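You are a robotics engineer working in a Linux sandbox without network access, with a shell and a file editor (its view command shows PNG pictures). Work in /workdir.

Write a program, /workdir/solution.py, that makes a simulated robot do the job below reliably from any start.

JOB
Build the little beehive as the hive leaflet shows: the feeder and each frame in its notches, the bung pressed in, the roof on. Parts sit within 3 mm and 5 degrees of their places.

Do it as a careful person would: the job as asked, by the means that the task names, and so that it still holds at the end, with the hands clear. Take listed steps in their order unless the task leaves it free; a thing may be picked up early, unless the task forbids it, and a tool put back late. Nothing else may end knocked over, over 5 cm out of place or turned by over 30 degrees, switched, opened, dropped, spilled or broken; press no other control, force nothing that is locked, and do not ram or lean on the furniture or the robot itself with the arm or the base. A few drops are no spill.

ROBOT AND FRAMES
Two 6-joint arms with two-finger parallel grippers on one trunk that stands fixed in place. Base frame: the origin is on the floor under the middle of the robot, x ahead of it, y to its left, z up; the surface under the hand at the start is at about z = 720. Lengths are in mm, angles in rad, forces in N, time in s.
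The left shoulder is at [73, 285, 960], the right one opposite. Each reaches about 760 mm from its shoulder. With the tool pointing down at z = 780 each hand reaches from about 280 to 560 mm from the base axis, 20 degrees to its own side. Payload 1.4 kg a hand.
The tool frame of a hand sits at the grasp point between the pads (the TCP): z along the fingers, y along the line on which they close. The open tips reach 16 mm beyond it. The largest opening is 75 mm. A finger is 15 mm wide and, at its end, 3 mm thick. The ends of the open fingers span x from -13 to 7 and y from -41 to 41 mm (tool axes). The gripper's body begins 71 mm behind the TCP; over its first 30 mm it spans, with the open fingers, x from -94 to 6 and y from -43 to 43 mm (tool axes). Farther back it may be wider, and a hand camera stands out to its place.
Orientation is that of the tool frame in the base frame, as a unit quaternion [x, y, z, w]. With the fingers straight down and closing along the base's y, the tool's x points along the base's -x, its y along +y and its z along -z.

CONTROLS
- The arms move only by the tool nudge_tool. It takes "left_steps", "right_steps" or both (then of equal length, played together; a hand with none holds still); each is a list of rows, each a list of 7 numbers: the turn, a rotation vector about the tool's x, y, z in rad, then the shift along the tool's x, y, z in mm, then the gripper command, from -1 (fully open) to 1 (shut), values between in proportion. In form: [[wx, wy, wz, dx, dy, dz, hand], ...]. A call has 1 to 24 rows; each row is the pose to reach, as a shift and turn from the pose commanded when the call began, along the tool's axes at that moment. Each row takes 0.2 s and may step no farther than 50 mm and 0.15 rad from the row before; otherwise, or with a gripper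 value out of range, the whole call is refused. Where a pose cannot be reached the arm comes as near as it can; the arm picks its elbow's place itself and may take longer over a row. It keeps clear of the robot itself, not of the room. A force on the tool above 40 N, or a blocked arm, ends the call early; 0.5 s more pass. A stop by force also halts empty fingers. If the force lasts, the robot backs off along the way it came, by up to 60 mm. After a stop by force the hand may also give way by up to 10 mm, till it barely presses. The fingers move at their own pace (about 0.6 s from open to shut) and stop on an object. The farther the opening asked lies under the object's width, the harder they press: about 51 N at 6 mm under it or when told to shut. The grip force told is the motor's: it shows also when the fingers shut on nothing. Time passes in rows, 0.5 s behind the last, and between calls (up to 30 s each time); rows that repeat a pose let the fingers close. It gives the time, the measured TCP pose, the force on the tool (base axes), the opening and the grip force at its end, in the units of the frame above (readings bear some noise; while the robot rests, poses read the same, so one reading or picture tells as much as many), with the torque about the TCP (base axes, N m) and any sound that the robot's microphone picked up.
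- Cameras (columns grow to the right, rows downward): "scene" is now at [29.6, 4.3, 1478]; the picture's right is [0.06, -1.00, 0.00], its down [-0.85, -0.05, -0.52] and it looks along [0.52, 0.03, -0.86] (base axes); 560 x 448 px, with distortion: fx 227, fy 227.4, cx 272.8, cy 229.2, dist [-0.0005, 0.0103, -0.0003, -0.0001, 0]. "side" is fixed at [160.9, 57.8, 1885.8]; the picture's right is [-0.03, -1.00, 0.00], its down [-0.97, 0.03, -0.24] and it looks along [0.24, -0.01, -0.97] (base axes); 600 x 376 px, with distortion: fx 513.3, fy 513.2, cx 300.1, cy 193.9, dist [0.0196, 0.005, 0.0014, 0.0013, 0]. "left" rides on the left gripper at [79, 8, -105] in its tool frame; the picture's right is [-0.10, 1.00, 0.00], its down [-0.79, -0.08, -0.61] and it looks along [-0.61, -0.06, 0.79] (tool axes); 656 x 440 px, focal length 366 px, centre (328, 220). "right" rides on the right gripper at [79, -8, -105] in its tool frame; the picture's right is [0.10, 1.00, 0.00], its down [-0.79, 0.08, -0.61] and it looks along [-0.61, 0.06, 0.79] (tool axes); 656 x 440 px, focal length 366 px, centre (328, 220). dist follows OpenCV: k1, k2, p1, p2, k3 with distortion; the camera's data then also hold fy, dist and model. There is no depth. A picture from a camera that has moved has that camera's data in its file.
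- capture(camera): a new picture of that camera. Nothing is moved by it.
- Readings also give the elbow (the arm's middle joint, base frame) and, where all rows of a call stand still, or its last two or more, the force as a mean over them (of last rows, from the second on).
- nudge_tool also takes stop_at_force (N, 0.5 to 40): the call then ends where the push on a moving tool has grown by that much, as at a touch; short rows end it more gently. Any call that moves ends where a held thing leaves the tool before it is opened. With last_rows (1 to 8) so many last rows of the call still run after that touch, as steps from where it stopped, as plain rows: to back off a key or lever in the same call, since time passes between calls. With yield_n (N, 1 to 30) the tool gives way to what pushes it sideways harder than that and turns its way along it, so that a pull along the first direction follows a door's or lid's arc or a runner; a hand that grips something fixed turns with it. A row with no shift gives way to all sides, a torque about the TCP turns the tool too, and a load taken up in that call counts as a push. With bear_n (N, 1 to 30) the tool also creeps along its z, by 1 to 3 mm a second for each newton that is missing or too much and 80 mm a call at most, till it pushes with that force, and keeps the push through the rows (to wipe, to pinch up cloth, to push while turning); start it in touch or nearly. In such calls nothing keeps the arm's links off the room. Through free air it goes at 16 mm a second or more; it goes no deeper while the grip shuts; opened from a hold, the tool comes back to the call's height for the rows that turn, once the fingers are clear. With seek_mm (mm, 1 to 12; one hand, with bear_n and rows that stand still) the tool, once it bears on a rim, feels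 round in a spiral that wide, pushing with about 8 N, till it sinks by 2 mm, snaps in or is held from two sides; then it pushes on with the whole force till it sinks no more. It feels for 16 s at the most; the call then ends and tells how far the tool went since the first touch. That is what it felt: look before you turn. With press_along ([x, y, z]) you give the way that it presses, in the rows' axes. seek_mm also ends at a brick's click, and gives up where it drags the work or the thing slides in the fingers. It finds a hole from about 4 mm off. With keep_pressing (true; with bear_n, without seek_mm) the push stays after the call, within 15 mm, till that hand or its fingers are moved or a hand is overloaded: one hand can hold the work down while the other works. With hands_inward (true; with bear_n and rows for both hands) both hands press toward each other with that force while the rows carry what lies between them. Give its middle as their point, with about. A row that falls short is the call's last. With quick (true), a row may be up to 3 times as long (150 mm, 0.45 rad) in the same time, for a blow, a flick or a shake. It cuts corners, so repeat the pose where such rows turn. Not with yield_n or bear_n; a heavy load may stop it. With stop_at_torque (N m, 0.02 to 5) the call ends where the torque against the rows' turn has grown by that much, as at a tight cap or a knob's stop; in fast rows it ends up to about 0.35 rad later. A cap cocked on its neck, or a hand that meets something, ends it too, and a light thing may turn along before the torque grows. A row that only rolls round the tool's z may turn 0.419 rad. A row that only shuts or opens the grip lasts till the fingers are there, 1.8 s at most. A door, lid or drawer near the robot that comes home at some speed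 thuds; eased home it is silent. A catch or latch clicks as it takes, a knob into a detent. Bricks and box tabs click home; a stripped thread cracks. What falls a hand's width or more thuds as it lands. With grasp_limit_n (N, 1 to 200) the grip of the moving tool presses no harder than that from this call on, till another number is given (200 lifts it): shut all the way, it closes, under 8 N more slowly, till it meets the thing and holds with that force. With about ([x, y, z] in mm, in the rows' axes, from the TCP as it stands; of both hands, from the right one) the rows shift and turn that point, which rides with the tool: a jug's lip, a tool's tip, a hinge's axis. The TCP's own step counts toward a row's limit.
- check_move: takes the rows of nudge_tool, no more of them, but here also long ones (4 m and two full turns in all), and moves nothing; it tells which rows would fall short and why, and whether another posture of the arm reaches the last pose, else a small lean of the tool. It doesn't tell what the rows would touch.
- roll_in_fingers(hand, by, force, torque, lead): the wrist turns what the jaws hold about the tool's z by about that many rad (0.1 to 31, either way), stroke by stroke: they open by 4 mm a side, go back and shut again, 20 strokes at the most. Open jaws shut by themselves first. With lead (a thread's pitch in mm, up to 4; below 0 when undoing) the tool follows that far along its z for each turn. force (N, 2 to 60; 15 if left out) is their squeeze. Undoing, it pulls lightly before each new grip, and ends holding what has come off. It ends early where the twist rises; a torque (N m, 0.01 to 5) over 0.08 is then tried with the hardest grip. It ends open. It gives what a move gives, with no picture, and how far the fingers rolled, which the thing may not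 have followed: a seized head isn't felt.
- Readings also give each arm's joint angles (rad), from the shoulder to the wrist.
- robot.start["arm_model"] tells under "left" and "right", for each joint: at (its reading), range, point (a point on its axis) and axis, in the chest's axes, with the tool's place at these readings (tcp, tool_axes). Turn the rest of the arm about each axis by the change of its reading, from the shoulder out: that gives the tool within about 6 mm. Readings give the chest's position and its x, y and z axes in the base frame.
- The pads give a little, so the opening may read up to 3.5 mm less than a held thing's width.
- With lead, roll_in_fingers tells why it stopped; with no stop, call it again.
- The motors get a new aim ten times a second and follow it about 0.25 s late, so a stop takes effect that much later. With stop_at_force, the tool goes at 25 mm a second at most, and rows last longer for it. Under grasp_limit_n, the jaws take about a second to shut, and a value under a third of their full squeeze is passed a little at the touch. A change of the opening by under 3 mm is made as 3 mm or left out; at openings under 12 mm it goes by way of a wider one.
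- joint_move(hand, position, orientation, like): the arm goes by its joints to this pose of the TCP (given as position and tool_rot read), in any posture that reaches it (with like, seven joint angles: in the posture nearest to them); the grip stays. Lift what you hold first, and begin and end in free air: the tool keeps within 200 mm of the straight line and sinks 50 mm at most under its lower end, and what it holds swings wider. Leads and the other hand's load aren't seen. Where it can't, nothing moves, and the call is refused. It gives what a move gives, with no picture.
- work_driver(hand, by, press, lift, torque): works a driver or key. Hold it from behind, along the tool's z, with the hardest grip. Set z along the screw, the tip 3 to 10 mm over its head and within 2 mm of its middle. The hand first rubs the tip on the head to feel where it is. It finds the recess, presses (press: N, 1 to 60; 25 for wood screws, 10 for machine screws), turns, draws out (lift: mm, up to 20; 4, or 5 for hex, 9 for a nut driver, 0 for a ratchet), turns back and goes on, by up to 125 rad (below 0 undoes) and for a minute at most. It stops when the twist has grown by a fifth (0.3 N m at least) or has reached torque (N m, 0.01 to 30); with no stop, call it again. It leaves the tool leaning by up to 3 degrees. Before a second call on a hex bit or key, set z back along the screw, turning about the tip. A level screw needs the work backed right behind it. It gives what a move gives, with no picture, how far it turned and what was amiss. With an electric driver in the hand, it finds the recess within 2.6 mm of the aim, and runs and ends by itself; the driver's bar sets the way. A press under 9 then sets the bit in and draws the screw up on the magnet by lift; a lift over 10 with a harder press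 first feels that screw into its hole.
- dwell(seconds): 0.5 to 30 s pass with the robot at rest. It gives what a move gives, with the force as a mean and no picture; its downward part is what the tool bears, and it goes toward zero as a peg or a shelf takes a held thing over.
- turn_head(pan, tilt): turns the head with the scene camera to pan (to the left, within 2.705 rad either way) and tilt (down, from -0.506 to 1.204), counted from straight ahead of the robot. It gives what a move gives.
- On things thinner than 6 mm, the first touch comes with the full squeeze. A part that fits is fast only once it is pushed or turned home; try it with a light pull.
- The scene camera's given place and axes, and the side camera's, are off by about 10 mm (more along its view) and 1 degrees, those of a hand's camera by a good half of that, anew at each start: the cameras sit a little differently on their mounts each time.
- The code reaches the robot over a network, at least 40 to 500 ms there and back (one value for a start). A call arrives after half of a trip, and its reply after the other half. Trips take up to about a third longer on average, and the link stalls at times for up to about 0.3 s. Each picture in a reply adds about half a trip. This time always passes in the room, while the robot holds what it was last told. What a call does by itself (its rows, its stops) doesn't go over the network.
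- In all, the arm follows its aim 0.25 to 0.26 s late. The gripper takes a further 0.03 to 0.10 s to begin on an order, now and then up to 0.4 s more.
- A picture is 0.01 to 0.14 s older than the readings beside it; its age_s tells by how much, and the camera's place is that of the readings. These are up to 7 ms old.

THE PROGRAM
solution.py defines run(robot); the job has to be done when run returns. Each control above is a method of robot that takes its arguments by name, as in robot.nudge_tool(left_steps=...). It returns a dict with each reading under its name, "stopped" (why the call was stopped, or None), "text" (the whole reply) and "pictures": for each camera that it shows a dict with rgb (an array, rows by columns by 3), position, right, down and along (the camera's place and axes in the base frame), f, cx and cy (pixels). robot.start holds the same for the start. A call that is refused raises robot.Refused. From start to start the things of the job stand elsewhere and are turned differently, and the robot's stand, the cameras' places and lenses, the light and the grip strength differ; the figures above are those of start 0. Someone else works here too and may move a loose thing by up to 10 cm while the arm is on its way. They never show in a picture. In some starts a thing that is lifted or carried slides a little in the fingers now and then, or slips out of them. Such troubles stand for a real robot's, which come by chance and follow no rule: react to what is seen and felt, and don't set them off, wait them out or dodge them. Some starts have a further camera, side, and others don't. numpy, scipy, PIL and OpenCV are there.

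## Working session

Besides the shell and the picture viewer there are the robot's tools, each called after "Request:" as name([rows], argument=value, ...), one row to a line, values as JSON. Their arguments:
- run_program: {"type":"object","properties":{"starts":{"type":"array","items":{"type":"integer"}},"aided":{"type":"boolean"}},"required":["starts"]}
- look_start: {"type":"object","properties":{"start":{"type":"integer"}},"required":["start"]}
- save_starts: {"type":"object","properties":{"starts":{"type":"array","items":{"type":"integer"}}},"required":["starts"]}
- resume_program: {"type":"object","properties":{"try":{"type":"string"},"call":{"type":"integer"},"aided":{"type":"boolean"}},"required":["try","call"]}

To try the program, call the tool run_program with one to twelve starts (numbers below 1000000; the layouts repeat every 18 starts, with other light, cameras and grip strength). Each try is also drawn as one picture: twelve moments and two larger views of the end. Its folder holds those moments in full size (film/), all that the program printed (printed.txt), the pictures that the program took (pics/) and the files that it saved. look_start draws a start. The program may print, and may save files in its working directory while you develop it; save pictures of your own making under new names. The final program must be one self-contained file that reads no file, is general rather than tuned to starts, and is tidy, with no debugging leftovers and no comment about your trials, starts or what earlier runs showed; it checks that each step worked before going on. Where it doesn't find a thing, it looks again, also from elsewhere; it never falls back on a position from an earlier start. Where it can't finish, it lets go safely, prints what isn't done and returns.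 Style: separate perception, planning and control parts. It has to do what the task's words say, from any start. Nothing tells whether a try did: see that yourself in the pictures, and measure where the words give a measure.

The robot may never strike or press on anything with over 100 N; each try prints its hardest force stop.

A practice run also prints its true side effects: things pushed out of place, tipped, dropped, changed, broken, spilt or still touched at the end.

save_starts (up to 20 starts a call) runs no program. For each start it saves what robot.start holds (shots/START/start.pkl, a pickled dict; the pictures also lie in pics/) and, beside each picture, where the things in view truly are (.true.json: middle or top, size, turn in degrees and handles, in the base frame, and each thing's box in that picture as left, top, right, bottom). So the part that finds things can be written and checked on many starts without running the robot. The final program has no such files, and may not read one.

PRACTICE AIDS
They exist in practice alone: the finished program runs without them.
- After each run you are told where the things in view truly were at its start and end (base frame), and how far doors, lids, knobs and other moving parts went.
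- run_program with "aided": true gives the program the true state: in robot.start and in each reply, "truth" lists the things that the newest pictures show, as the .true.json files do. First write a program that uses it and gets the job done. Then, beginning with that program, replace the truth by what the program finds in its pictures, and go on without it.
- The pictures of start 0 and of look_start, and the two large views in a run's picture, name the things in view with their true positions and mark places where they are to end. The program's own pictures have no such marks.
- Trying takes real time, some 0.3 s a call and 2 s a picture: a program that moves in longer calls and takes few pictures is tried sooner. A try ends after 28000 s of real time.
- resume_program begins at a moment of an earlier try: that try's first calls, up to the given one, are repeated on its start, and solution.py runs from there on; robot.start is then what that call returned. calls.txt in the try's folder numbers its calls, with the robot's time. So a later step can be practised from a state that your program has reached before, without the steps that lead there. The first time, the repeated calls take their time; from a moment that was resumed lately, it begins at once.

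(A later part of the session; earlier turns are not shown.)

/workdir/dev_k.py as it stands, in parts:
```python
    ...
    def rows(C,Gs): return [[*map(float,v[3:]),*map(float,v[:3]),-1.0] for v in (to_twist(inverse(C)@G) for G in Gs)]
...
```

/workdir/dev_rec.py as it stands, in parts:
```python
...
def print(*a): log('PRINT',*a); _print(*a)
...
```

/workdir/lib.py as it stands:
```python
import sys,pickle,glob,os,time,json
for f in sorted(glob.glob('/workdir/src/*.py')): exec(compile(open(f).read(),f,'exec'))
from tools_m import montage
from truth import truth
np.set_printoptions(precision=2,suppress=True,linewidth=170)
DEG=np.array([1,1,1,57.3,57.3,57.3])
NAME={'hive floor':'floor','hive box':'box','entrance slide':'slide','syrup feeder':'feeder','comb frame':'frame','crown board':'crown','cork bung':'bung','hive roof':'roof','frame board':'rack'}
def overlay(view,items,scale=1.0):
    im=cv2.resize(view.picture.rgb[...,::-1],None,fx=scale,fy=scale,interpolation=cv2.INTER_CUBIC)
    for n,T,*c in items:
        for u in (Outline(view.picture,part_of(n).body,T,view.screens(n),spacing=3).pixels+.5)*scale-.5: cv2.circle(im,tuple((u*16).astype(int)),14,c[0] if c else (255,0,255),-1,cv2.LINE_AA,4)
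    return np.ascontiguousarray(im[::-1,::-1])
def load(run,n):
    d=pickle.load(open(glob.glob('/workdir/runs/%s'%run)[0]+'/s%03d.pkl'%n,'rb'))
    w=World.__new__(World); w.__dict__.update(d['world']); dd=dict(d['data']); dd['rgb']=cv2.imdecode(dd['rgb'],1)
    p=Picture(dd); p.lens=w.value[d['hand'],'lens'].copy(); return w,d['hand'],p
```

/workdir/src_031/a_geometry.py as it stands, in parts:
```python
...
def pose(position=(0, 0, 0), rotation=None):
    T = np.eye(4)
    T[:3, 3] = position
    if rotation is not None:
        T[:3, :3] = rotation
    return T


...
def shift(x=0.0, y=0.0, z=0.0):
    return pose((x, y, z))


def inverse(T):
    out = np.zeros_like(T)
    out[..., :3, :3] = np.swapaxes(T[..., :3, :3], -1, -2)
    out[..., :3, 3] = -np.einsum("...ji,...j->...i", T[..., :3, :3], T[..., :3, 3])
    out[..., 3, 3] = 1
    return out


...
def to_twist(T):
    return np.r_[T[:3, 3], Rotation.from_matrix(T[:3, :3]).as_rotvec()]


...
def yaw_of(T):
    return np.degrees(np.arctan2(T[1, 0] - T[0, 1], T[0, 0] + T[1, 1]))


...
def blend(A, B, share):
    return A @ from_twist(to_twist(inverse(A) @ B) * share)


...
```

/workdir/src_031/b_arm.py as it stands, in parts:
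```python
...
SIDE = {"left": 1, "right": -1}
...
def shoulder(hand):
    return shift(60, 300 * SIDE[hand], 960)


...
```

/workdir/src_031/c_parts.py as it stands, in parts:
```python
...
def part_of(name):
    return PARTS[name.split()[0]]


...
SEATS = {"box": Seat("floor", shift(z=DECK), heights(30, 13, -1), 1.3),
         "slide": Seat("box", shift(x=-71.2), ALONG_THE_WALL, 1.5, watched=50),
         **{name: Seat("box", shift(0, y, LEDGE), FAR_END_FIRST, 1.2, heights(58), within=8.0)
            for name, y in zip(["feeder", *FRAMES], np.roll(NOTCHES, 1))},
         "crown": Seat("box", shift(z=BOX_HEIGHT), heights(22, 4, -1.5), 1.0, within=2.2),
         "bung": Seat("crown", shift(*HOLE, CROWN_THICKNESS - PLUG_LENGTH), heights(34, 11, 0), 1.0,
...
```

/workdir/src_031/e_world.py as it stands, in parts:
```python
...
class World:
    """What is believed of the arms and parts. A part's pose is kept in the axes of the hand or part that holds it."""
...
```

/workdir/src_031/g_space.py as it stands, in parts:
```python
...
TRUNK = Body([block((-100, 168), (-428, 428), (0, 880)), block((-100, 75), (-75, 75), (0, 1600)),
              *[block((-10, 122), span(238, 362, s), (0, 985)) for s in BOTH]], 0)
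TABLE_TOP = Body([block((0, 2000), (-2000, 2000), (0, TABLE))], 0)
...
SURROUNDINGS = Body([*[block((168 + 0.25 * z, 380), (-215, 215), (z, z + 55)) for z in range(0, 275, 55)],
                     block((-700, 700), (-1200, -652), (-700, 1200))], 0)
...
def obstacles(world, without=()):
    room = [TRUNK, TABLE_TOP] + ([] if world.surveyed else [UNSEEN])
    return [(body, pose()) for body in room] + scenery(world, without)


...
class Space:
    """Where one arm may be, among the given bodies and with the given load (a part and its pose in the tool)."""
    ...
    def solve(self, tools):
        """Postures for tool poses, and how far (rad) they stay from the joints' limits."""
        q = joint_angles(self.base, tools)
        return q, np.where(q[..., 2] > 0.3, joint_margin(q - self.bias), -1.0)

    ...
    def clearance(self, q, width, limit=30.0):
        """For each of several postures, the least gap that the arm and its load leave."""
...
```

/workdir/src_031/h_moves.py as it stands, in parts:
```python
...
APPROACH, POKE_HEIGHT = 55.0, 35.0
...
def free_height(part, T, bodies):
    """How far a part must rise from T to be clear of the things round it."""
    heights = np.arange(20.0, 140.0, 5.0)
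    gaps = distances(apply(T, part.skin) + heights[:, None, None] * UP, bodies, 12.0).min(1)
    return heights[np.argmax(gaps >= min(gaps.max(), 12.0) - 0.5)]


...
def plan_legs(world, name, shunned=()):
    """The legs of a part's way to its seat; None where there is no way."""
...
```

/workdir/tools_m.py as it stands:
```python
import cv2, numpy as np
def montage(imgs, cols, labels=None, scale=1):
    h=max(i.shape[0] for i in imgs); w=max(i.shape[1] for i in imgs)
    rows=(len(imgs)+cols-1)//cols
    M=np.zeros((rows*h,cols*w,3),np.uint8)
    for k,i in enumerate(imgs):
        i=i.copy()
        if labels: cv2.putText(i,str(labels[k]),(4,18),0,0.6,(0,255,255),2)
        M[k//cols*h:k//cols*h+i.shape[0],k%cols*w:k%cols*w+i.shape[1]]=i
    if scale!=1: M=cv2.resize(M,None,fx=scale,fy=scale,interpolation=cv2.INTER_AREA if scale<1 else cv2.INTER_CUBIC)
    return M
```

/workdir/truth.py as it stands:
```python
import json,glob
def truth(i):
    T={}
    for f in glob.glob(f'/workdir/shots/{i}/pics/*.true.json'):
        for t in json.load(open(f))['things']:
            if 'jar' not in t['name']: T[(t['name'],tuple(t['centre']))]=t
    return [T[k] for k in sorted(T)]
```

```bash
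cd /workdir; grep -n -A200 "PLAN slide" runs/031_start102/log.txt | cut -c1-170 | head -90
```

```text
96:PLAN slide None
97-  fingers right 0 0.0 44.6 [-1.5, -0.1, -0.4]
98-  go left [ 193.   503.1 1234.4] call 55
99-  go right [ 465.3 -132.5  800.1] call 56
100-shot 21 right call 57 t 182 real 1043 cpu 81 mem 514
101-   see floor True 0.72 n113 [-0.6  0.2 -0.6 -0.   0.2 -0.1]
102-   see slide True 0.81 n181 [-1.3 -1.6 -1.4 -1.   0.1  0.9]
103-  line_up [ 0.7 -0.7] call 58
104-  bear -0.3 [ 469.  -130.6  766.3] [4.0, 0.9, 3.1] call 60
105-  bear -0.5 [ 469.5 -131.4  766. ] [-3.1, -1.0, 6.0] call 61
106-  glide right [  0. -12.   0.] [ 469.4 -145.4  765.9] tilt 10 call 64
107-  bear 0.0 [ 467.5 -144.1  766.1] [3.2, 1.7, -2.7] call 65
108-  go right [ 368.5 -169.   971.8] call 68
109-shot 22 right call 69 t 198 real 1144 cpu 81 mem 514
110-   see rack True 0.65/0.69 n444 [-0.2  0.9 -0.6  0.9 -0.5  0. ]
111-  go right [ 277.2 -115.7  938.9] call 70
112-shot 23 right call 71 t 204 real 1166 cpu 83 mem 514
113-   see box True 0.72/0.72 n548 [ 1.3 -0.  -0.4  0.1  0.2 -0.4]
114-  search slide 0.88:88(465,-143,737|16/71) 0.87:78(463,-143,739|-163/109) 0.67:60(469,-141,756|14/109)
115-  go right [ 419.7 -143.4  849.3] call 72
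116-shot 24 right call 73 t 209 real 1189 cpu 86 mem 514
117-   see floor True 0.69 n138 [-0.1 -0.5 -0.6 -0.   0.   0. ]
118-  search slide 0.92:179(464,-143,737|16/71) 0.90:153(464,-143,738|-163/109) 0.70:127(471,-142,754|-164/71)
119-  misfit slide [236.9 -13.7  15.8] sd [3.1 2.9 2.9 1.  1.1 1.2] [  89.4 -186.9  -17.7]
120:PLAN slide None
121-  fingers right 0 0.0 44.5 [-0.9, -0.9, 0.4]
122-  go right [ 463.4 -143.   800.9] call 75
123-shot 25 right call 76 t 222 real 1242 cpu 95 mem 514
124-   see floor True 0.73 n119 [-0.2  0.3 -0.1  0.   0.   0. ]
125-   see slide True 0.85 n182 [-1.8 -0.4 -1.7  0.2  0.4 -0. ]
126-  line_up [1. 0.] call 77
127-  bear -0.3 [ 466.1 -143.3  766.2] [-1.0, -1.0, 3.4] call 79
128-  bear -0.5 [ 466.5 -143.2  766.6] [4.3, 0.5, 5.7] call 80
129-  glide right [-12.   0.   0.] [ 448.6 -144.9  766.7] tilt 9 call 83
130-  bear 0.0 [ 448.6 -146.1  766.6] [-3.3, -1.5, -0.7] call 84
131-  go right [ 360.9 -170.8  971.8] call 87
132-shot 26 right call 88 t 239 real 1320 cpu 95 mem 514
133-   see rack True 0.65/0.66 n419 [ 0.3 -0.5 -0.2 -0.  -0.2 -0. ]
134-  go right [ 245.2 -118.   939.7] call 89
135-shot 27 right call 90 t 244 real 1338 cpu 96 mem 514
136-   see floor True 0.71/0.71 n514 [ 0.6  0.4  0.4  0.1 -0.  -0.1]
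137-  search slide 0.87:65(447,-147,737|16/70) 0.86:58(446,-147,738|-162/109) 0.85:56(443,-148,741|-163/109)
138-  go right [ 421.7 -147.   854.7] call 91
139-shot 28 right call 92 t 250 real 1359 cpu 99 mem 514
140-   see floor True 0.67 n144 [ 0.   0.2 -0.2  0.  -0.   0. ]
141-  search slide 0.90:143(447,-147,736|16/70) 0.89:123(446,-147,738|-162/109) 0.89:123(446,-147,738|-162/109)
142-  misfit slide [231.  -14.8  16.1] sd [3.1 2.8 2.9 1.  1.1 1.3] [  72.1 -190.2  -18.8]
143:PLAN slide None
144-  fingers right 0 0.0 40.9 [0.2, 0.0, 0.0]
145-  go right [ 447.  -146.8  801.7] call 94
146-shot 29 right call 95 t 260 real 1397 cpu 106 mem 514
147-   see floor True 0.69 n132 [-0.  -0.1 -0.1 -0.   0.  -0. ]
148-   see slide True 0.82 n180 [-0.5 -0.6 -1.  -0.1  0.   0. ]
149-  line_up [0.8 1. ] call 96
150-  bear -0.3 [ 449.2 -147.5  766.5] [-1.2, 0.4, 2.6] call 98
151-  bear -0.5 [ 449.8 -147.5  767.1] [5.1, 0.7, 3.6] call 99
152-  glide right [-12.   0.   0.] [ 436.6 -149.3  766.1] tilt 9 call 102
153-  bear 0.0 [ 436.3 -149.2  766.8] [-1.4, 0.3, -0.3] call 103
154-  go right [ 357.1 -170.7  971.9] call 106
155-shot 30 right call 107 t 276 real 1475 cpu 107 mem 514
156-   see rack True 0.64/0.65 n398 [ 0.2  0.1 -0.2  0.1 -0.1 -0.1]
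157-  go right [ 270.1 -118.4  938.2] call 108
158-shot 31 right call 109 t 282 real 1498 cpu 108 mem 514
159-   see floor True 0.73/0.73 n524 [ 0.7  0.1  0.4  0.  -0.1 -0. ]
160-  search slide 0.86:66(434,-149,737|16/71) 0.86:58(434,-149,737|-162/108) 0.65:44(439,-147,755|-163/71)
161-  go right [ 408.5 -148.6  855.6] call 110
162-shot 32 right call 111 t 287 real 1523 cpu 111 mem 514
163-   see floor True 0.69 n151 [-0.5  0.1 -0.3 -0.   0.1  0. ]
164-  search slide 0.91:144(435,-149,736|15/71) 0.87:120(434,-149,737|-162/108) 0.87:120(434,-149,738|-162/108)
165-  misfit slide [226.8 -14.5  15.5] sd [3.  2.8 2.9 1.  1.1 1.3] [  59.7 -192.2  -18.7]
166:PLAN slide None
167-  fingers right 0 0.0 40.9 [-0.1, -0.3, -0.3]
168-  go right [ 434.  -150.2  800.6] call 113
169-shot 33 right call 114 t 296 real 1563 cpu 116 mem 514
170-   see floor True 0.72 n121 [-0.   0.1  0.1  0.   0.  -0. ]
171-   see slide True 0.79 n188 [-0.3 -0.8 -0.5 -0.3  0.6  0.5]
172-  line_up [0.5 0.3] call 115
173-  bear -0.3 [ 436.2 -148.3  766.3] [-0.9, -0.2, 3.0] call 117
174-  bear -0.5 [ 436.4 -147.9  766.6] [2.9, 1.0, 4.6] call 118
175-  glide right [  0. -12.   0.] [ 437.1 -160.3  766.4] tilt 10 call 121
176-  bear 0.0 [ 436.7 -159.1  766.3] [-3.1, -1.6, 0.2] call 122
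177-  go right [ 309.3 -138.2  944.3] call 125
178-shot 34 right call 126 t 311 real 1648 cpu 117 mem 514
179-   see floor True 0.71/0.71 n430 [-2.   0.  -0.6 -0.2  0.1  0.3]
180-  go right [ 319.9 -261.1 1044.3] call 127
181-shot 35 right call 128 t 315 real 1667 cpu 118 mem 514
182-   see box True 0.75/0.75 n469 [-0.4 -1.5 -0.6  0.1  0.1 -0. ]
183-  search slide 0.85:72(435,-158,735|14/71) 0.85:69(434,-158,736|-160/108) 0.66:54(440,-157,754|-166/71)
184-  go right [ 409.8 -159.7  853.7] call 129
185-shot 36 right call 130 t 322 real 1702 cpu 121 mem 515
```

```bash
cd /workdir; grep -E "glide|PLAN|search slide" runs/031_start102/log.txt | cut -c1-100 | tail -70 | grep -v "search slide 0.8" | head -70; cat why.py; cat show.py | head -40
```

```text
  search slide 0.93:140(432,-169,736|15/71) 0.88:121(432,-169,737|-165/108) 0.88:119(431,-169,737|-1
PLAN slide None
  glide right [  0. -12.   0.] [ 435.4 -181.4  766.5] tilt 10 call 159
  search slide 0.91:139(431,-178,736|13/70) 0.88:119(430,-178,738|-163/109) 0.88:118(430,-178,738|-1
PLAN slide None
  glide right [-12.   0.   0.] [ 416.9 -176.9  767.5] tilt 9 call 178
  search slide 0.93:119(417,-177,736|14/69) 0.88:103(416,-177,737|-165/111) 0.67:88(422,-176,754|-16
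PLAN slide None
  glide right [-12.   0.   0.] [ 405.9 -177.4  766.9] tilt 10 call 197
  search slide 0.79:34(406,-178,736|14/72) 0.78:29(406,-178,736|-165/107) 0.61:21(411,-176,755|-165/
  search slide 0.91:111(406,-178,736|14/71) 0.90:101(405,-178,736|-165/108) 0.68:84(411,-176,754|-16
  search slide 0.91:180(406,-178,736|15/71) 0.88:159(405,-178,736|-165/108) 0.67:135(411,-176,755|-1
PLAN slide None
  glide right [  0. -12.   0.] [ 406.7 -188.9  766.6] tilt 10 call 218
  search slide 0.90:231(404,-184,735|-165/108) 0.91:227(404,-184,735|14/71) 0.91:226(404,-184,735|14
  search slide 0.90:282(404,-184,736|-165/108) 0.91:279(404,-184,735|14/71) 0.91:277(404,-184,735|14
  search slide 0.90:295(404,-184,736|-165/108) 0.91:286(404,-184,735|14/71) 0.91:286(404,-184,735|14
  search slide 0.93:343(404,-184,735|14/71) 0.91:322(404,-184,735|-165/108) 0.91:322(404,-184,735|-1
PLAN slide None
  glide right [ 0. 12.  0.] [ 405.1 -170.7  765.6] tilt 10 call 248
  search slide 0.90:104(401,-179,736|15/71) 0.88:94(402,-179,736|-164/108) 0.88:94(402,-179,736|-164
  search slide 0.91:159(402,-179,736|15/71) 0.89:146(402,-179,736|-163/108) 0.67:117(408,-178,754|-1
PLAN slide None
  glide right [  0. -12.   0.] [ 403.7 -191.3  767.1] tilt 10 call 269
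  search slide 0.92:123(401,-188,736|14/71) 0.88:114(400,-188,737|-163/108) 0.67:91(407,-186,753|-16
  search slide 0.94:175(401,-188,736|15/71) 0.90:165(400,-188,738|-162/108) 0.66:124(406,-186,754|-1
PLAN slide None
  glide right [ 0. 12.  0.] [ 402.  -174.6  765.4] tilt 10 call 291
  search slide 0.92:186(398,-184,737|16/71) 0.92:175(398,-184,737|-164/108) 0.67:133(403,-183,755|-1
PLAN slide None
  glide right [ 0. 12.  0.] [ 398.1 -172.8  765.3] tilt 10 call 312
  search slide 0.76:35(396,-180,736|17/72) 0.76:29(396,-180,735|-162/107) 0.64:27(401,-178,753|-161/
  search slide 0.92:155(395,-180,737|17/71) 0.91:141(396,-180,737|-162/108) 0.91:141(395,-180,737|-1
PLAN slide None
  glide right [ 0. 12.  0.] [ 398.2 -166.7  765.4] tilt 10 call 333
  search slide 0.90:145(395,-177,736|18/71) 0.91:137(394,-177,736|-163/107) 0.87:131(394,-177,737|-1
  search slide 0.90:170(395,-177,735|18/71) 0.91:152(395,-177,735|-163/108) 0.68:126(400,-175,753|-1
PLAN slide None
  search slide 0.91:123(395,-177,736|17/72) 0.90:114(394,-177,737|-160/107) 0.89:113(394,-177,737|-1
  search slide 0.90:162(395,-177,736|17/72) 0.88:149(394,-177,737|-160/108) 0.68:128(400,-176,754|-1
PLAN slide None
  search slide 0.74:33(394,-177,736|18/71) 0.75:30(394,-177,735|-161/108) 0.65:27(398,-176,756|-162/
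PLAN slide None
  search slide 0.64:19(393,-172,735|15/72) 0.65:19(393,-174,735|-171/108) 0.60:18(399,-171,752|-162/
  search slide 0.91:157(395,-177,735|17/71) 0.89:139(394,-177,736|-161/108) 0.89:139(394,-177,736|-1
PLAN slide None
  search slide 0.91:121(394,-177,737|17/72) 0.90:113(394,-177,737|-161/107) 0.89:113(394,-177,737|-1
  search slide 0.91:165(394,-177,736|17/71) 0.90:153(394,-177,737|-160/108) 0.67:122(400,-176,754|-1
PLAN slide None
  search slide 0.77:33(393,-177,737|18/71) 0.67:28(399,-176,754|-162/70) 0.75:27(394,-177,735|-161/1
  search slide 0.91:156(394,-177,736|17/71) 0.90:142(394,-177,736|-161/108) 0.90:142(394,-177,736|-1
PLAN slide None
# why.py layout part : which grasps are reachable at the start, and what blocks them
from reach import *
i,name=int(sys.argv[1]),sys.argv[2]; w=world_for(i,name); part=part_of(name); T=w.pose(name); print(T.round(2)); print('in rack',(inverse(w.pose('rack'))@T)[:3,3], apply(inverse(w.pose('rack'))@T,part.body.corners).min(0), apply(inverse(w.pose('rack'))@T,part.body.corners).max(0))
B={n:[(part_of(n).body,w.pose(n))] for n in w.holder}; B['trunk']=[(TRUNK,pose())]; B['table']=[(TABLE_TOP,pose())]; B['around']=[(SURROUNDINGS,w.pose('floor'))]
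rows=[]
for h in SIDE:
    sp=Space(w,h,())
    for k,g in enumerate(part.grasps):
        q,m=sp.solve(np.array([T@g.T@shift(z=-d) for d in (0,10,22,36,APPROACH)]))
        if m.min()>0:
            c={n:Space(w,h,b).clearance(q,g.opening,8.).min() for n,b in B.items()}
            rows.append((min(c.values()),h,k,g.width,round(float(m.min()),2),(g.T@shift(z=8))[:3,3].round(),(T@g.T)[:3,2].round(2),{n:round(float(v),1) for n,v in c.items() if v<6}))
for r in sorted(rows,key=lambda r:-r[0])[:int(sys.argv[3]) if sys.argv[3:] else 8]: print(*r[1:])
t=time.time(); L=plan_legs(w,name); print(L and [(l.hand,l.grasp.width,l.end.in_air) for l in L],time.time()-t)
# show.py out cols scale run n...   : pictures with the belief after them (next shot's world is not used) drawn in
from lib import *
out,cols,scale,run=sys.argv[1],int(sys.argv[2]),float(sys.argv[3]),sys.argv[4]; I=[];L=[]
for n in map(int,sys.argv[5:]):
    w,h,p=load(run,n); v=View(w,h,p)
    I.append(overlay(v,[] if os.environ.get('RAW') else [(k,v.back@w.pose(k)) for k in w.holder],scale)); L.append('%d %s'%(n,h))
cv2.imwrite('v/'+out+'.png',montage(I,cols,L,1.0))
```

```bash
cd /workdir; cat mock.py; cat lib.py
```

```text
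# offline logic test: kinematic robot, perception faked from the truth.  mock.py layout[,..] [parts..]
import sys,os,pickle,time,glob,traceback
for f in sorted(glob.glob('/workdir/src/*.py')): exec(compile(open(f).read(),f,'exec'))
np.set_printoptions(precision=1,suppress=True,linewidth=200)
TRUE=pickle.load(open('/workdir/v/truth18.pkl','rb')); VERB=os.environ.get('V')
def say(*a):
    if VERB: print('   ',*a,flush=True)
class Mock:
    class Refused(Exception): pass
    def __init__(s,i):
        s.rng=r=np.random.default_rng(i); s.P={k:v.copy() for k,v in TRUE[i%18].items() if k!='stock'}; s.t=0; s.calls=0
        for n in s.P:   # rest on whatever is below
            if n in('slide','roof','crown','feeder','bung','box') and not (n=='feeder' and s.P[n][2,3]>803):
                low=apply(s.P[n],part_of(n).body.corners)[:,2].min(); s.P[n][2,3]+=max(0,720-low)
        s.off={h:r.normal(size=6)*np.radians([1,1,1.2,1.8,1.8,1.8]) for h in SIDE}; s.base={h:shoulder(h)@from_twist(r.normal(size=6)*[4,4,3,.006,.006,.006]) for h in SIDE}
        s.mount={h:CAMERA_MOUNT[h]@from_twist(r.normal(size=6)*[3,3,3,.008,.008,.008]) for h in SIDE}
        s.told={'left':shift(274,13,984)@DOWN,'right':shift(286,-270,1022)@DOWN}; s.cmd=dict(s.told); s.w={h:75.0 for h in SIDE}; s.hold={}; s.hits={}; s.kg={}
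        s.start=s.reply(None)
    def links(s,h,told=None):
        q=joint_angles(shoulder(h),s.told[h] if told is None else told)
        return link_poses(s.base[h],q+s.off[h]+FLEX*gravity_torques(link_poses(shoulder(h),q),*(s.world.load[h] if hasattr(s,'world') else ())))
    def reply(s,stopped):
        r=dict(t=s.t,stopped=stopped,text='',pictures={})
        for h in SIDE: r.update({h+'_position':s.told[h][:3,3].copy(),h+'_tool_rot':Rotation.from_matrix(s.told[h][:3,:3]).as_quat(),h+'_width':s.w[h],h+'_force':[0,0,0],h+'_grasp_force':50.0*(h in s.hold)})
        return r
    def extent(s,h,T):
        back,front=-9,5; pts=np.array([(x,y,z) for x,z in ((0,13),(0,8),(-8,6),(3,4),(-8,0)) for y in np.arange(-s.w[h]/2-.01,s.w[h]/2+.2,.2)]); best=None
        for n,P in s.P.items():
            if n in('rack','floor'): continue
            loc=apply(inverse(P)@T,pts); ins=np.min([so.depth(loc) for so in part_of(n).body.solids],0)<0
            if ins.any() and (best is None or ins.sum()>best[0]): best=(ins.sum(),n,pts[ins,1].min(),pts[ins,1].max())
        return best
    def nudge_tool(s,left_steps=None,right_steps=None,**o):
        s.calls+=1; h='left' if left_steps else 'right'; rows=left_steps or right_steps; C=s.cmd[h]; last=pose(); stopped=None
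        assert 1<=len(rows)<=24
        for v in rows:
            D=from_twist(np.r_[v[3:6],v[:3]]); mm,deg=gap(last,D); assert mm<=50 and deg<=8.59,(mm,deg); last=D; s.t+=.2
            q=joint_angles(shoulder(h),C@D); qc=np.clip(q,JOINT_LOW,JOINT_HIGH); T=link_poses(shoulder(h),qc)[-1]; s.cmd[h]=T
            if gap(T,C@D)[0]>8: s.hits['limit '+h]=round(max(s.hits.get('limit '+h,0),gap(T,C@D)[0]))
            qe=qc; ld=s.world.load[h]
            if h in s.hold:
                ramp=min(1,(rows.index(v)+1)/min(len(rows),3)); k=s.kg.get(h,0); ld=(k+(max(ld[0],0)-k)*ramp,ld[1])
            if v is rows[-1]: s.kg[h]=max(ld[0],0)
            for _ in range(4 if ld else 0): LL=link_poses(shoulder(h),qe); qe=qc+(gravity_torques(LL,*ld)-gravity_torques(LL))/STIFFNESS
            T=link_poses(shoulder(h),qe+s.rng.normal(size=6)*.0007-np.clip(qe-joint_angles(shoulder(h),s.told[h]),-FRICTION,FRICTION))[-1]
            L=s.links(h,T); held=s.hold.get(h,(None,))[0]; both=held and s.hold.get(OTHER[h],(None,))[0]==held
            if held and not both:
                P=L[-1]@s.hold[h][1]; pts=apply(P,part_of(held).skin); old=apply(s.P[held],part_of(held).skin)
                seat=SEATS.get(held); floor=719.5
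                if seat:
                    S=s.P[seat.base]@seat.place; e=apply(s.P[held],part_of(held).body.middle)-apply(S,part_of(held).body.middle)
                    if np.hypot(*e[:2])<9: floor=apply(S,part_of(held).skin)[:,2].min()-.3
                if pts[:,2].min()<floor and pts[:,2].min()<old[:,2].min():
                    k=np.clip((old[:,2].min()-floor)/(old[:,2].min()-pts[:,2].min()),0,1); T=blend(s.told[h],T,k); L=s.links(h,T); P=L[-1]@s.hold[h][1]; stopped='touch' if o else None
                s.P[held]=P
                for n,Q in s.P.items():
                    if n!=held and not(held=='roof' and n not in('floor','rack')) and not(held=='bung' and n=='crown'):
                        d=distances(pts,[(part_of(n).body,Q)],5.0).min()
                        if d<-3.1: s.hits[f'{held}>{n}']=round(min(s.hits.get(f'{held}>{n}',0),d),1); say('HIT',held,n,d,'call',s.calls,(inverse(Q)@P)[:3,3],[f.name for f in traceback.extract_stack()[2:-3]][4:])
            s.told[h]=T
            balls=arm_balls(round(s.w[h])); pts=np.einsum('nij,nj->ni',L[balls[:,0].astype(int)][:,:3,:3],balls[:,1:4])+L[balls[:,0].astype(int)][:,:3,3]
            Lo=s.links(OTHER[h])
            for n,B in [(n,[(part_of(n).body,Q)]) for n,Q in s.P.items() if n!=held]+[('table',[(TABLE_TOP,pose())]),('around',[(SURROUNDINGS,s.P['floor'])]),('arm',[(gripper_body(round(s.w[OTHER[h]])),Lo[-1])]+[(b,Lo[k]) for k,b in LINK_BODIES])]:
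                d=(distances(pts,B,balls[:,4]+5)-balls[:,4]).min()
                if d<-1 and n!='bung': s.hits[f'{h[0]}>{n}']=round(min(s.hits.get(f'{h[0]}>{n}',0),d),1); say('HIT',h,n,d,'call',s.calls,[f.name for f in traceback.extract_stack()[2:-3]])
            want=(1-v[6])*37.5
            if want>s.w[h]+1:
                s.hold.pop(h,None); s.w[h]=want
            elif h not in s.hold and want<s.w[h]-1:
                e=s.extent(h,L[-1])
                if e and want<e[3]-e[2]:
                    G=inverse(L[-1])@s.P[e[1]]; k=np.argmax(np.abs(G[1,:3])); ax=G[:3,k]*np.sign(G[1,k])
                    if e[1]!='bung': G=from_twist(np.r_[0,0,0,np.cross(ax,Y)])@G
                    G=shift(y=-(e[2]+e[3])/2)@G; s.hold[h]=(e[1],G); s.P[e[1]]=L[-1]@G; s.w[h]=min(75.,e[3]-e[2]+8); e2=s.extent(h,L[-1]); s.w[h]=e2[3]-e2[2] if e2 and e2[1]==e[1] else e[3]-e[2]
                else: s.w[h]=want
            if stopped: break
        s.t+=.7
        return s.reply(stopped)
    def capture(s,camera):
        s.calls+=1; C=s.told[camera]@CAMERA_MOUNT[camera]
        return dict(pictures={camera:dict(rgb=np.zeros((440,656,3),np.uint8),f=366,cx=328,cy=220,position=C[:3,3],right=C[:3,0],down=C[:3,1],along=C[:3,2],
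            true=(inverse(s.links(camera)[-1]@s.mount[camera]),{k:v.copy() for k,v in s.P.items()},inverse(s.mount[camera])))})
_init=Picture.__init__
def init(s,d): _init(s,d); s.true=d['true']
Picture.__init__=init
def candidates(p,body):
    back,P,tool=p.true
    return [back@T@A for n,T in {**P,'stock':P['rack']}.items() if part_of(n).body is body for A in part_of(n).alike] or [tool]
def fit_body(p,body,T,cov,screens=()):
    G=min(candidates(p,body),key=lambda G:gap(G,T)[0]+2*gap(G,T)[1]); o=Outline(p,body,T,screens); v=to_twist(inverse(T)@G)
    if len(o)<8: return Match(T)
    if v@np.linalg.solve(cov+spread(.7,.3),v)>40: return Match(T,np.zeros((10,10)),np.zeros(10),.3,len(o),0)
    o=Outline(p,body,G,screens); J=o.jacobian(G)[1]; hits=np.bincount(body.edge[o.index])[body.edge[o.index]]; w=.6/(.5+.08*hits); e=np.random.normal(size=len(o))*.4
    return Match(G,J.T@(J*w[:,None]),J.T@(w*e),.85,len(o),1)
def search(views,name,rests,low,high,guesses=(),fits=6):
    out=[]; part=part_of(name)
    for n in views[-1].picture.true[1]:
        if part_of(n) is not part_of('rack' if name=='stock' else name): continue
        best=max(views,key=lambda v:len(Outline(v.picture,part.body,v.picture.true[0]@v.picture.true[1][n],v.arms))); G=best.picture.true[0]@views[-1].picture.true[1][n]
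        m=fit_body(best.picture,part.body,G,spread(1,1),best.arms); T=best.camera@G
        if m.count>25 and (np.array(low)-90<T[:2,3]).all() and (T[:2,3]<np.array(high)+90).all() and not is_taken(views[0].world,name,T):
            x=Sighting(name,T,doubt_about(part.body.middle,1.5,1)); x.hits,x.count,x.match=.85*m.count,m.count,m; out.append(x)
    return out
_plan=plan_legs
def plan_legs(w,n,*a,**k):
    t=time.time(); L=_plan(w,n,*a,**k); txt=L and ' '.join('%s%s(w%d t%d%s)'%(l.hand[0],'~'*l.end.in_air,l.grasp.width,tilt_of(l.end.T@l.grasp.T@DOWN),(' a%d'%l.grasp.askew if l.grasp.askew else '')+' m%d'%(100*Space(w,l.hand,()).solve(np.array([l.start.T,l.end.T,l.end.clear])@l.grasp.T)[1].min())) for l in L)
    say('PLAN',n,txt,'%.1fs'%(time.time()-t)); PL.update({n:txt} if not PL.get(n) else {}); return L
_bi=Builder.__init__
def bi(s,r): _bi(s,r); r.world=s.world
Builder.__init__=bi
_print=print; MSG=[]
def print(*a,**k):
    if VERB: _print(*a,**k)
    elif not k: MSG.append(' '.join(map(str,a)))
def _push(s,h,kg): s.snapped=kg>2.5; say('push',h,kg,'tilt %d'%tilt_of(s.world.pose(h)@DOWN),s.world.posture(h),sag(s.world.posture(h),1.0)*100)
Arms.push=_push
_glide=Arms.glide
def glide(s,h,tools):
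    m=s.robot; tip=apply(m.links(h)[-1],FINGERTIP); n=min(m.P,key=lambda n:np.linalg.norm(apply(m.P[n],part_of(n).body.middle)-tip)); d=tools[-1]-(15*unit(tools[-1]) if n=='roof' else 0)
    MSG.append(f'drag {n} {d}'); _glide(s,h,tools); m.P[n]=pose(d)@m.P[n]
Arms.glide=glide
Eyes.is_turned_round=lambda *a: False
if os.environ.get('PRE'): exec(open(os.environ['PRE']).read())
if __name__=='__main__':
    if sys.argv[2:]:
        for k in list(SEATS):
            if k not in sys.argv[2:]: del SEATS[k]
    for i in map(int,sys.argv[1].split(',')):
        PL={}; MSG.clear(); np.random.seed(i); m=Mock(i); t=time.time()
        try: run(m)
        except Exception: _print(traceback.format_exc()[-700:])
        bad={n:round(float(e)) for n,se in SEATS.items() if (e:=offset_of(n,m.P[n],m.P[se.base]@se.place))>3}
        _print(f'== {i} sim {m.t:.0f} cpu {time.time()-t:.0f} calls {m.calls} bad {bad} hits',{k:float(v) for k,v in m.hits.items()},'\n   ',{k:v for k,v in PL.items() if v is None or ') ' in v or ' a' in v or os.environ.get('ALL')},'\n   ',list(dict.fromkeys(MSG)),flush=True)
import sys,pickle,glob,os,time,json
for f in sorted(glob.glob('/workdir/src/*.py')): exec(compile(open(f).read(),f,'exec'))
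from tools_m import montage
from truth import truth
np.set_printoptions(precision=2,suppress=True,linewidth=170)
DEG=np.array([1,1,1,57.3,57.3,57.3])
NAME={'hive floor':'floor','hive box':'box','entrance slide':'slide','syrup feeder':'feeder','comb frame':'frame','crown board':'crown','cork bung':'bung','hive roof':'roof','frame board':'rack'}
def overlay(view,items,scale=1.0):
    im=cv2.resize(view.picture.rgb[...,::-1],None,fx=scale,fy=scale,interpolation=cv2.INTER_CUBIC)
    for n,T,*c in items:
        for u in (Outline(view.picture,part_of(n).body,T,view.screens(n),spacing=3).pixels+.5)*scale-.5: cv2.circle(im,tuple((u*16).astype(int)),14,c[0] if c else (255,0,255),-1,cv2.LINE_AA,4)
    return np.ascontiguousarray(im[::-1,::-1])
def load(run,n):
    d=pickle.load(open(glob.glob('/workdir/runs/%s'%run)[0]+'/s%03d.pkl'%n,'rb'))
    w=World.__new__(World); w.__dict__.update(d['world']); dd=dict(d['data']); dd['rgb']=cv2.imdecode(dd['rgb'],1)
    p=Picture(dd); p.lens=w.value[d['hand'],'lens'].copy(); return w,d['hand'],p
```

View /workdir/runs/031_start102/film.png

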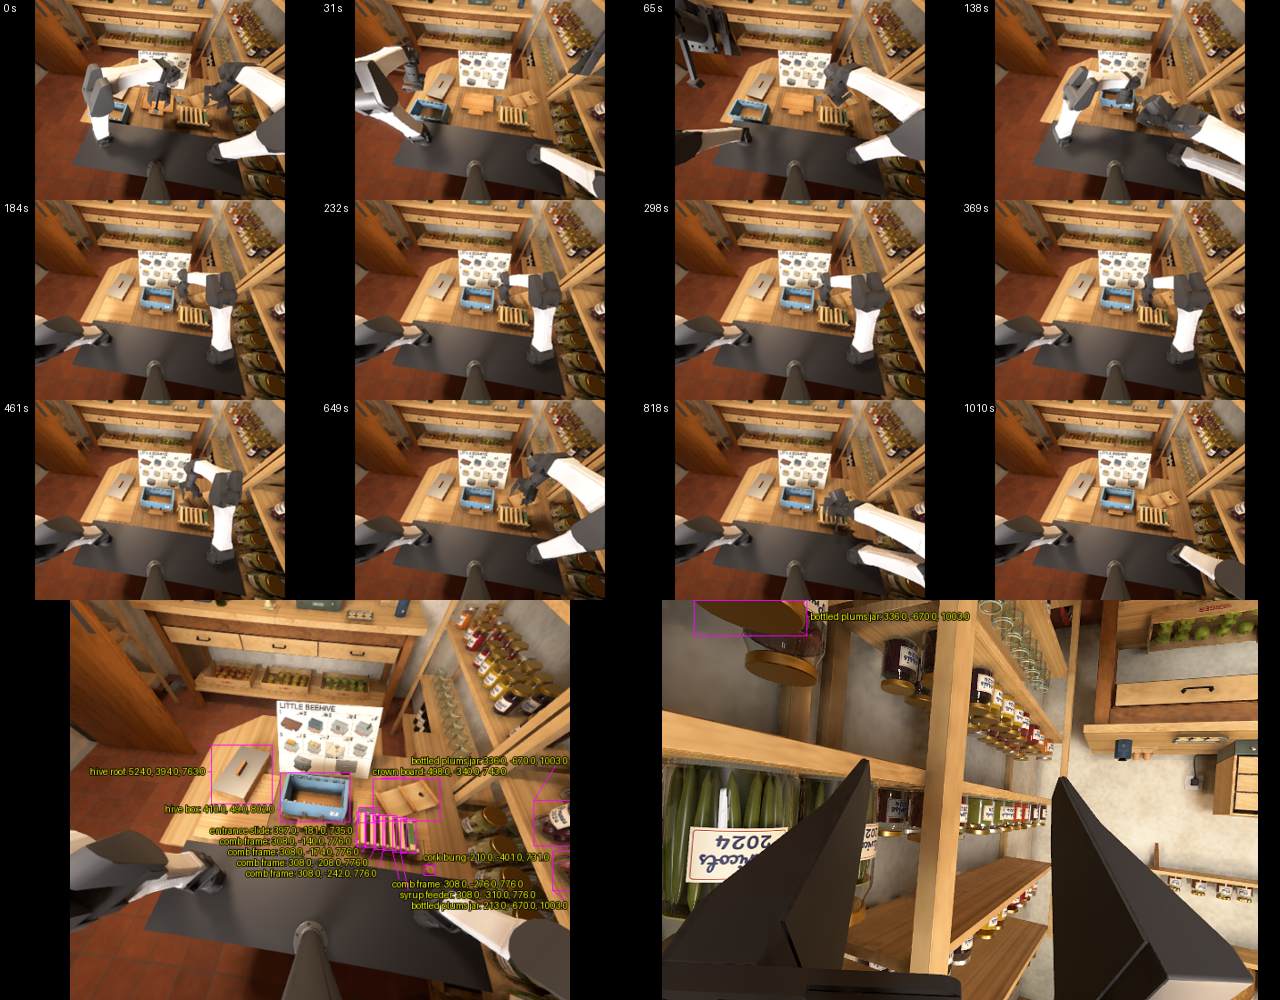

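```bash
cd /workdir; cat > why2.py <<'E'
# why2.py run shot part : what limits the plan, from a saved belief
from lib import *
run,n,name=sys.argv[1],int(sys.argv[2]),sys.argv[3]; w,_,_=load(run,n); part=part_of(name); seat=SEATS[name]
B={n:[(part_of(n).body,w.pose(n))] for n in w.holder if n!=name}; B['trunk']=[(TRUNK,pose())]; B['table']=[(TABLE_TOP,pose())]; B['around']=[(SURROUNDINGS,w.pose('floor'))]
place=w.pose(seat.base)@seat.place
for lab,T,C in (('start',w.pose(name),shift(z=free_height(part,w.pose(name),obstacles(w,[name])))@w.pose(name)),('goal',place,place@seat.hover)):
    print(lab,T[:3,3],C[:3,3]); rows=[]
    for h in SIDE:
        sp=Space(w,h,())
        for k,g in enumerate(part.grasps):
            q,m=sp.solve(np.array([T@g.T@shift(z=-d) for d in (0,10,22,36,APPROACH)]+[blend(T,C,t)@g.T for t in (.3,.6,1)]))
            if m[0]>-.1:
                c={n:Space(w,h,b).clearance(q,g.opening,8.).min() for n,b in B.items()}; c['self']=Space(w,h,[(part.body,T)]).clearance(q[:5],g.opening,8.).min()
                rows.append((min(min(c.values()),20*m.min()),h,k,g.width,m[[0,4,7]],(g.T@shift(z=8))[:3,3].round(),(T@g.T)[:3,2].round(2),{n:round(float(v),1) for n,v in c.items() if v<6}))
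    for r in sorted(rows,key=lambda r:-r[0])[:int(sys.argv[4]) if sys.argv[4:] else 6]: print('  ',*r[1:])
t=time.time(); L=plan_legs(w,name); print(L and [(l.hand,l.grasp.width,l.end.in_air) for l in L],time.time()-t)
E
export OMP_NUM_THREADS=1 OPENBLAS_NUM_THREADS=1; python why2.py 031_start102 21 slide 10; python why2.py 031_start102 46 slide 10 | head -12
```

```text
start [ 504.3  -119.78  731.67] [ 504.3  -119.78  766.67]
   right 126 66 [1.06 0.99 1.09] [ 3.  0. 70.] [ 0.41  0.14 -0.9 ] {'frame 2': -0.2, 'frame 3': 1.0, 'box': -1.6, 'self': 4.5}
   right 124 66 [0.52 0.35 0.43] [ 3.  0. 70.] [-0.07 -0.01 -1.  ] {'box': -4.4, 'self': 4.5}
   right 110 66 [1.09 1.02 1.12] [ 3.  0. 62.] [ 0.41  0.14 -0.9 ] {'frame 2': -2.8, 'frame 3': -0.5, 'box': -4.4, 'self': 4.5}
   right 93 66 [0.94 0.81 0.84] [ 3.  0. 50.] [ 0.18  0.07 -0.98] {'box': -4.5, 'self': 4.5}
   right 109 66 [0.97 0.83 0.86] [ 3.  0. 62.] [ 0.18  0.07 -0.98] {'box': -4.8, 'self': 4.5}
   right 45 66 [0.74 0.75 0.7 ] [ 5.  0. 20.] [ 0.18  0.07 -0.98] {'floor': 1.7, 'rack': 3.8, 'box': -5.0, 'self': 4.5}
   right 125 66 [0.98 0.84 0.87] [ 3.  0. 70.] [ 0.18  0.07 -0.98] {'box': -5.1, 'self': 4.5}
   right 77 66 [0.92 0.79 0.82] [ 3.  0. 38.] [ 0.18  0.07 -0.98] {'floor': 5.1, 'box': -5.2, 'self': 4.5}
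   right 108 66 [0.48 0.33 0.4 ] [ 3.  0. 62.] [-0.07 -0.01 -1.  ] {'box': -5.6, 'self': 4.5}
   right 29 66 [0.66 0.69 0.61] [ 8.  0. 12.] [ 0.18  0.07 -0.98] {'floor': 0.3, 'rack': 3.6, 'box': -5.6, 'around': 0.0, 'self': 4.5}
goal [339.71  51.76 750.35] [323.76  51.77 810.36]
   right 17 18 [0.02 0.1  0.06] [-11.   0.  66.] [ 0.5   0.   -0.87] {'trunk': 4.6, 'self': 2.5}
   right 0 18 [0.9  0.81 0.77] [-15.   0.  66.] [ 0.5   0.   -0.87] {'box': 2.2, 'trunk': -1.5, 'self': 3.4}
   left 0 18 [0.91 0.94 0.99] [-15.   0.  66.] [ 0.5   0.   -0.87] {'box': 2.2, 'trunk': -1.5, 'self': 3.4}
   left 95 66 [ 0.06 -1.   -0.03] [ 2.  0. 50.] [-0.5  -0.01 -0.87] {'box': -19.4, 'self': 4.5}
   left 111 66 [ 0.03 -1.   -0.07] [ 2.  0. 62.] [-0.5  -0.01 -0.87] {'box': -15.7, 'self': 4.5}
   left 127 66 [ 0.01 -1.   -0.1 ] [ 2.  0. 70.] [-0.5  -0.01 -0.87] {'box': -14.5, 'self': 4.5}
   left 79 66 [ 0.09 -0.29  0.01] [ 2.  0. 38.] [-0.5  -0.01 -0.87] {'box': -21.0, 'self': 4.5}
   left 31 66 [ 0.12 -0.27  0.06] [ 7.  0. 12.] [-0.5  -0.01 -0.87] {'floor': 2.7, 'box': -24.8, 'self': 4.5}
   left 47 66 [ 0.12 -0.24  0.05] [ 4.  0. 20.] [-0.5  -0.01 -0.87] {'box': -25.6, 'self': 4.5}
   left 63 66 [ 0.11 -0.24  0.04] [ 2.  0. 28.] [-0.5  -0.01 -0.87] {'box': -25.8, 'self': 4.5}
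None 17.17506766319275Traceback (most recent call last):
  File "/workdir/why2.py", line 6, in <module>
    for lab,T,C in (('start',w.pose(name),shift(z=free_height(part,w.pose(name),obstacles(w,[name])))@w.pose(name)),('goal',place,place@seat.hover)):
                             ~~~~~~^^^^^^
  File "/workdir/src/e_world.py", line 130, in pose
    return self.pose(self.holder[name]) @ self.value[name] if self.holder[name] else self.value[name]
                                                              ~~~~~~~~~~~^^^^^^
KeyError: 'slide'
```

```bash
cd /workdir; cat > cal.py <<'E'
from lib import *
for r in sorted(glob.glob('runs/%s_start*'%sys.argv[1])):
    n=len(glob.glob(r+'/s[0-9]*.pkl')); i=int(r.split('start')[1])%18; TR=pickle.load(open('v/truth18.pkl','rb'))[i]
    for k in (12,n):
        d=pickle.load(open(r+'/s%03d.pkl'%k,'rb')); w=World.__new__(World); w.__dict__.update(d['world'])
        print(r[5:],k,'floor err',(w.pose('floor')-TR['floor'])[:3,3].round(),round(yaw_of(w.pose('floor')),1),*[(to_twist(inverse(shoulder(h))@w.value[h,'base'])*DEG).round(1) for h in SIDE],*[np.degrees(w.value[h,'offset']).round(1) for h in SIDE] if k==n else [])
E
export OMP_NUM_THREADS=1 OPENBLAS_NUM_THREADS=1; python cal.py 031 | sed 's/  */ /g'; python why2.py 031_start94 155 roof 4; cat reach.py
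```

```text
031_start100 12 floor err [-4. -1. 0.] -0.1 [ 0.3 1. 0.1 -0.1 0.2 0.1] [ 0.4 -1.5 -1.9 -0. -0.5 -0.1]
031_start100 155 floor err [-1. -1. 0.] -0.2 [ 0.3 2.9 -3.1 -0.1 -0.2 0. ] [ 2.4 -2.1 -2.2 -0. -0.6 -0.1] [ 0.1 -0.5 -0. 1.4 -0.8 -0.3] [-0.3 -0.6 0.4 1.8 0.8 -4.7]
031_start102 12 floor err [-3. 2. 0.] 0.6 [ 2.3 -1.5 1.7 -0.1 -0.3 0.1] [-2.3 0.8 -1.9 0.2 -0.4 0.2]
031_start102 108 floor err [-4. 3. 0.] 0.4 [ 2.9 -1.4 -1.4 -0.1 -0.4 0.1] [-3.9 1.1 -1.5 0.2 -0.7 0.1] [ 0.5 -0.4 0.5 2.2 1. 1.1] [ 0.7 -0.4 -0.2 -0.5 -1. -0.4]
031_start105 12 floor err [ 2. -1. 0.] 0.2 [ 2.2 -0.2 0.2 0.2 -0.4 0.1] [-2.2 -0.2 -1.3 0. -1.1 0. ]
031_start105 139 floor err [ 4. -0. 0.] -0.2 [ 2.6 0.2 0.7 0.1 -1. 0.1] [-2.1 -1.2 -1.8 0.2 -1.2 0. ] [ 0.5 0.6 0.2 0.2 -1.2 -0.5] [ 0.2 0.1 0.9 -2.2 -0.6 1.2]
031_start107 12 floor err [ 5. -1. 0.] -0.3 [-1.3 -3.2 -1.6 0.2 -0.8 -0. ] [ 1.4 4.4 1.5 0.1 -0.2 -0. ]
031_start107 174 floor err [ 7. -3. 0.] 0.1 [-1.2 -4.6 -1.3 -0. -1. 0. ] [ 1.2 3.4 -1.7 0.1 -0.3 -0.1] [ 0.1 -0.3 0.9 -1.7 -0.2 -5.2] [-0.4 -0.9 0.3 -0. -0.9 -0.1]
031_start94 12 floor err [ 12. -16. 0.] -1.7 [-7.1 0.3 -1.7 0.2 -0.5 -0.3] [ 6.5 0.1 0.4 0.1 -0.9 -0.3]
031_start94 156 floor err [ 16. -15. 0.] -1.3 [-7.7 -0.8 -0.7 0. -1. -0.2] [ 6.9 1. -1.5 0.1 -0.9 -0.3] [-1.1 -0. 0.3 -6.3 0.6 1.4] [-1.5 -0.2 0.4 1.2 0.9 3.8]
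031_start96 12 floor err [-11. -11. 0.] -0.9 [-2.1 -1.3 0.9 0. -0.5 -0.2] [ 4.8 0.9 -5.1 -0.4 -0.9 -0.1]
031_start96 146 floor err [ -6. -15. 0.] -1.6 [-1.8 -1. 0.8 -0.1 -0.8 -0.2] [ 6. 0.7 -6.3 -0.2 -0.8 -0.2] [-0.9 0.6 0.2 0.2 -0.7 1.7] [-0.8 -1.1 1.2 4.1 -1.1 3.5]
from lib import *
TRUE=pickle.load(open('/workdir/v/truth18.pkl','rb'))
def world_for(i,name):
    P=TRUE[i]; w=World(); w.surveyed=True
    for h in SIDE: w.read(h,shift(270,300*SIDE[h],1100)@DOWN); w.width[h]=75.
    w.put('floor',P['floor'],spread(1,1)); w.put('rack',P['rack'],spread(1,1)); done=True
    for n,s in SEATS.items():
        if n==name: done=False
        T=w.pose(s.base)@s.place if done else P[n].copy()
        if not done and n not in FRAMES and T[2,3]<800: T[2,3]+=max(0,720-apply(T,part_of(n).body.corners)[:,2].min())
        w.put(n,T,spread(1,1))
    return w
def best(w,name,T,grasps,hands=SIDE,app=(0,15,35)):
    out=[]; bodies=obstacles(w,[name]); G=np.array([g.T for g in grasps]); part=part_of(name)
    for h in hands:
        sp=Space(w,h,bodies+[(part.body,T)]*(name!='bung')); q,m=sp.solve(T@G); m=np.minimum(m,sp.solve(shift(z=25)@T@G)[1])
        for k in np.argsort(-m):
            if m[k]<0: break
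            g=grasps[k]; c=sp.clearance(sp.solve(np.array([T@g.T@shift(z=-d) for d in app]))[0],g.opening,8.).min()
            if c>1: out.append((h[0],round(float(m[k]),2),g.tag,round(float(c),1)))
            if len(out)>=(3 if h=='left' else 6): break
    return out
def fam(tip,across,down,width,pitches,shifts,room,roll=0,yaw=0):
    out=[]
    for p in pitches:
        for s in shifts:
            for g in pinches(tip,across,down,width,(p,),(s,),room):
                c=np.array(tip,float)-8*np.array(down); al=np.cross(across,down)
                M=pose(c)@from_twist(np.r_[0,0,0,np.radians(yaw)*np.array(down)])@from_twist(np.r_[0,0,0,np.radians(roll)*al])@pose(-c)
                g.T=pose(-np.array(down)*abs(np.sin(np.radians(roll)))*(width/2+room-3))@M@g.T; g.tag=(p,s,roll,yaw); out.append(g)
    return out
if __name__=='__main__':
  for i in range(18):
    w=world_for(i,'roof'); T=w.pose('roof'); S=w.pose('box')@SEATS['roof'].place
    G=fam((0,0,48),X,-UP,14.2,range(-35,91,5),(0,12,-12,22,-22,30,-30,36,-36),10)
    print(i,'roof',T[:3,3].round(),'yaw %d'%yaw_of(T),'floor',S[:2,3].round(),'\n   pick',best(w,'roof',T,G)[:2],'\n   place',best(w,'roof',S,G)[:4])Traceback (most recent call last):
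  File "/workdir/why2.py", line 6, in <module>
    for lab,T,C in (('start',w.pose(name),shift(z=free_height(part,w.pose(name),obstacles(w,[name])))@w.pose(name)),('goal',place,place@seat.hover)):
                             ~~~~~~^^^^^^
  File "/workdir/src/e_world.py", line 130, in pose
    return self.pose(self.holder[name]) @ self.value[name] if self.holder[name] else self.value[name]
                                                              ~~~~~~~~~~~^^^^^^
KeyError: 'roof'
```

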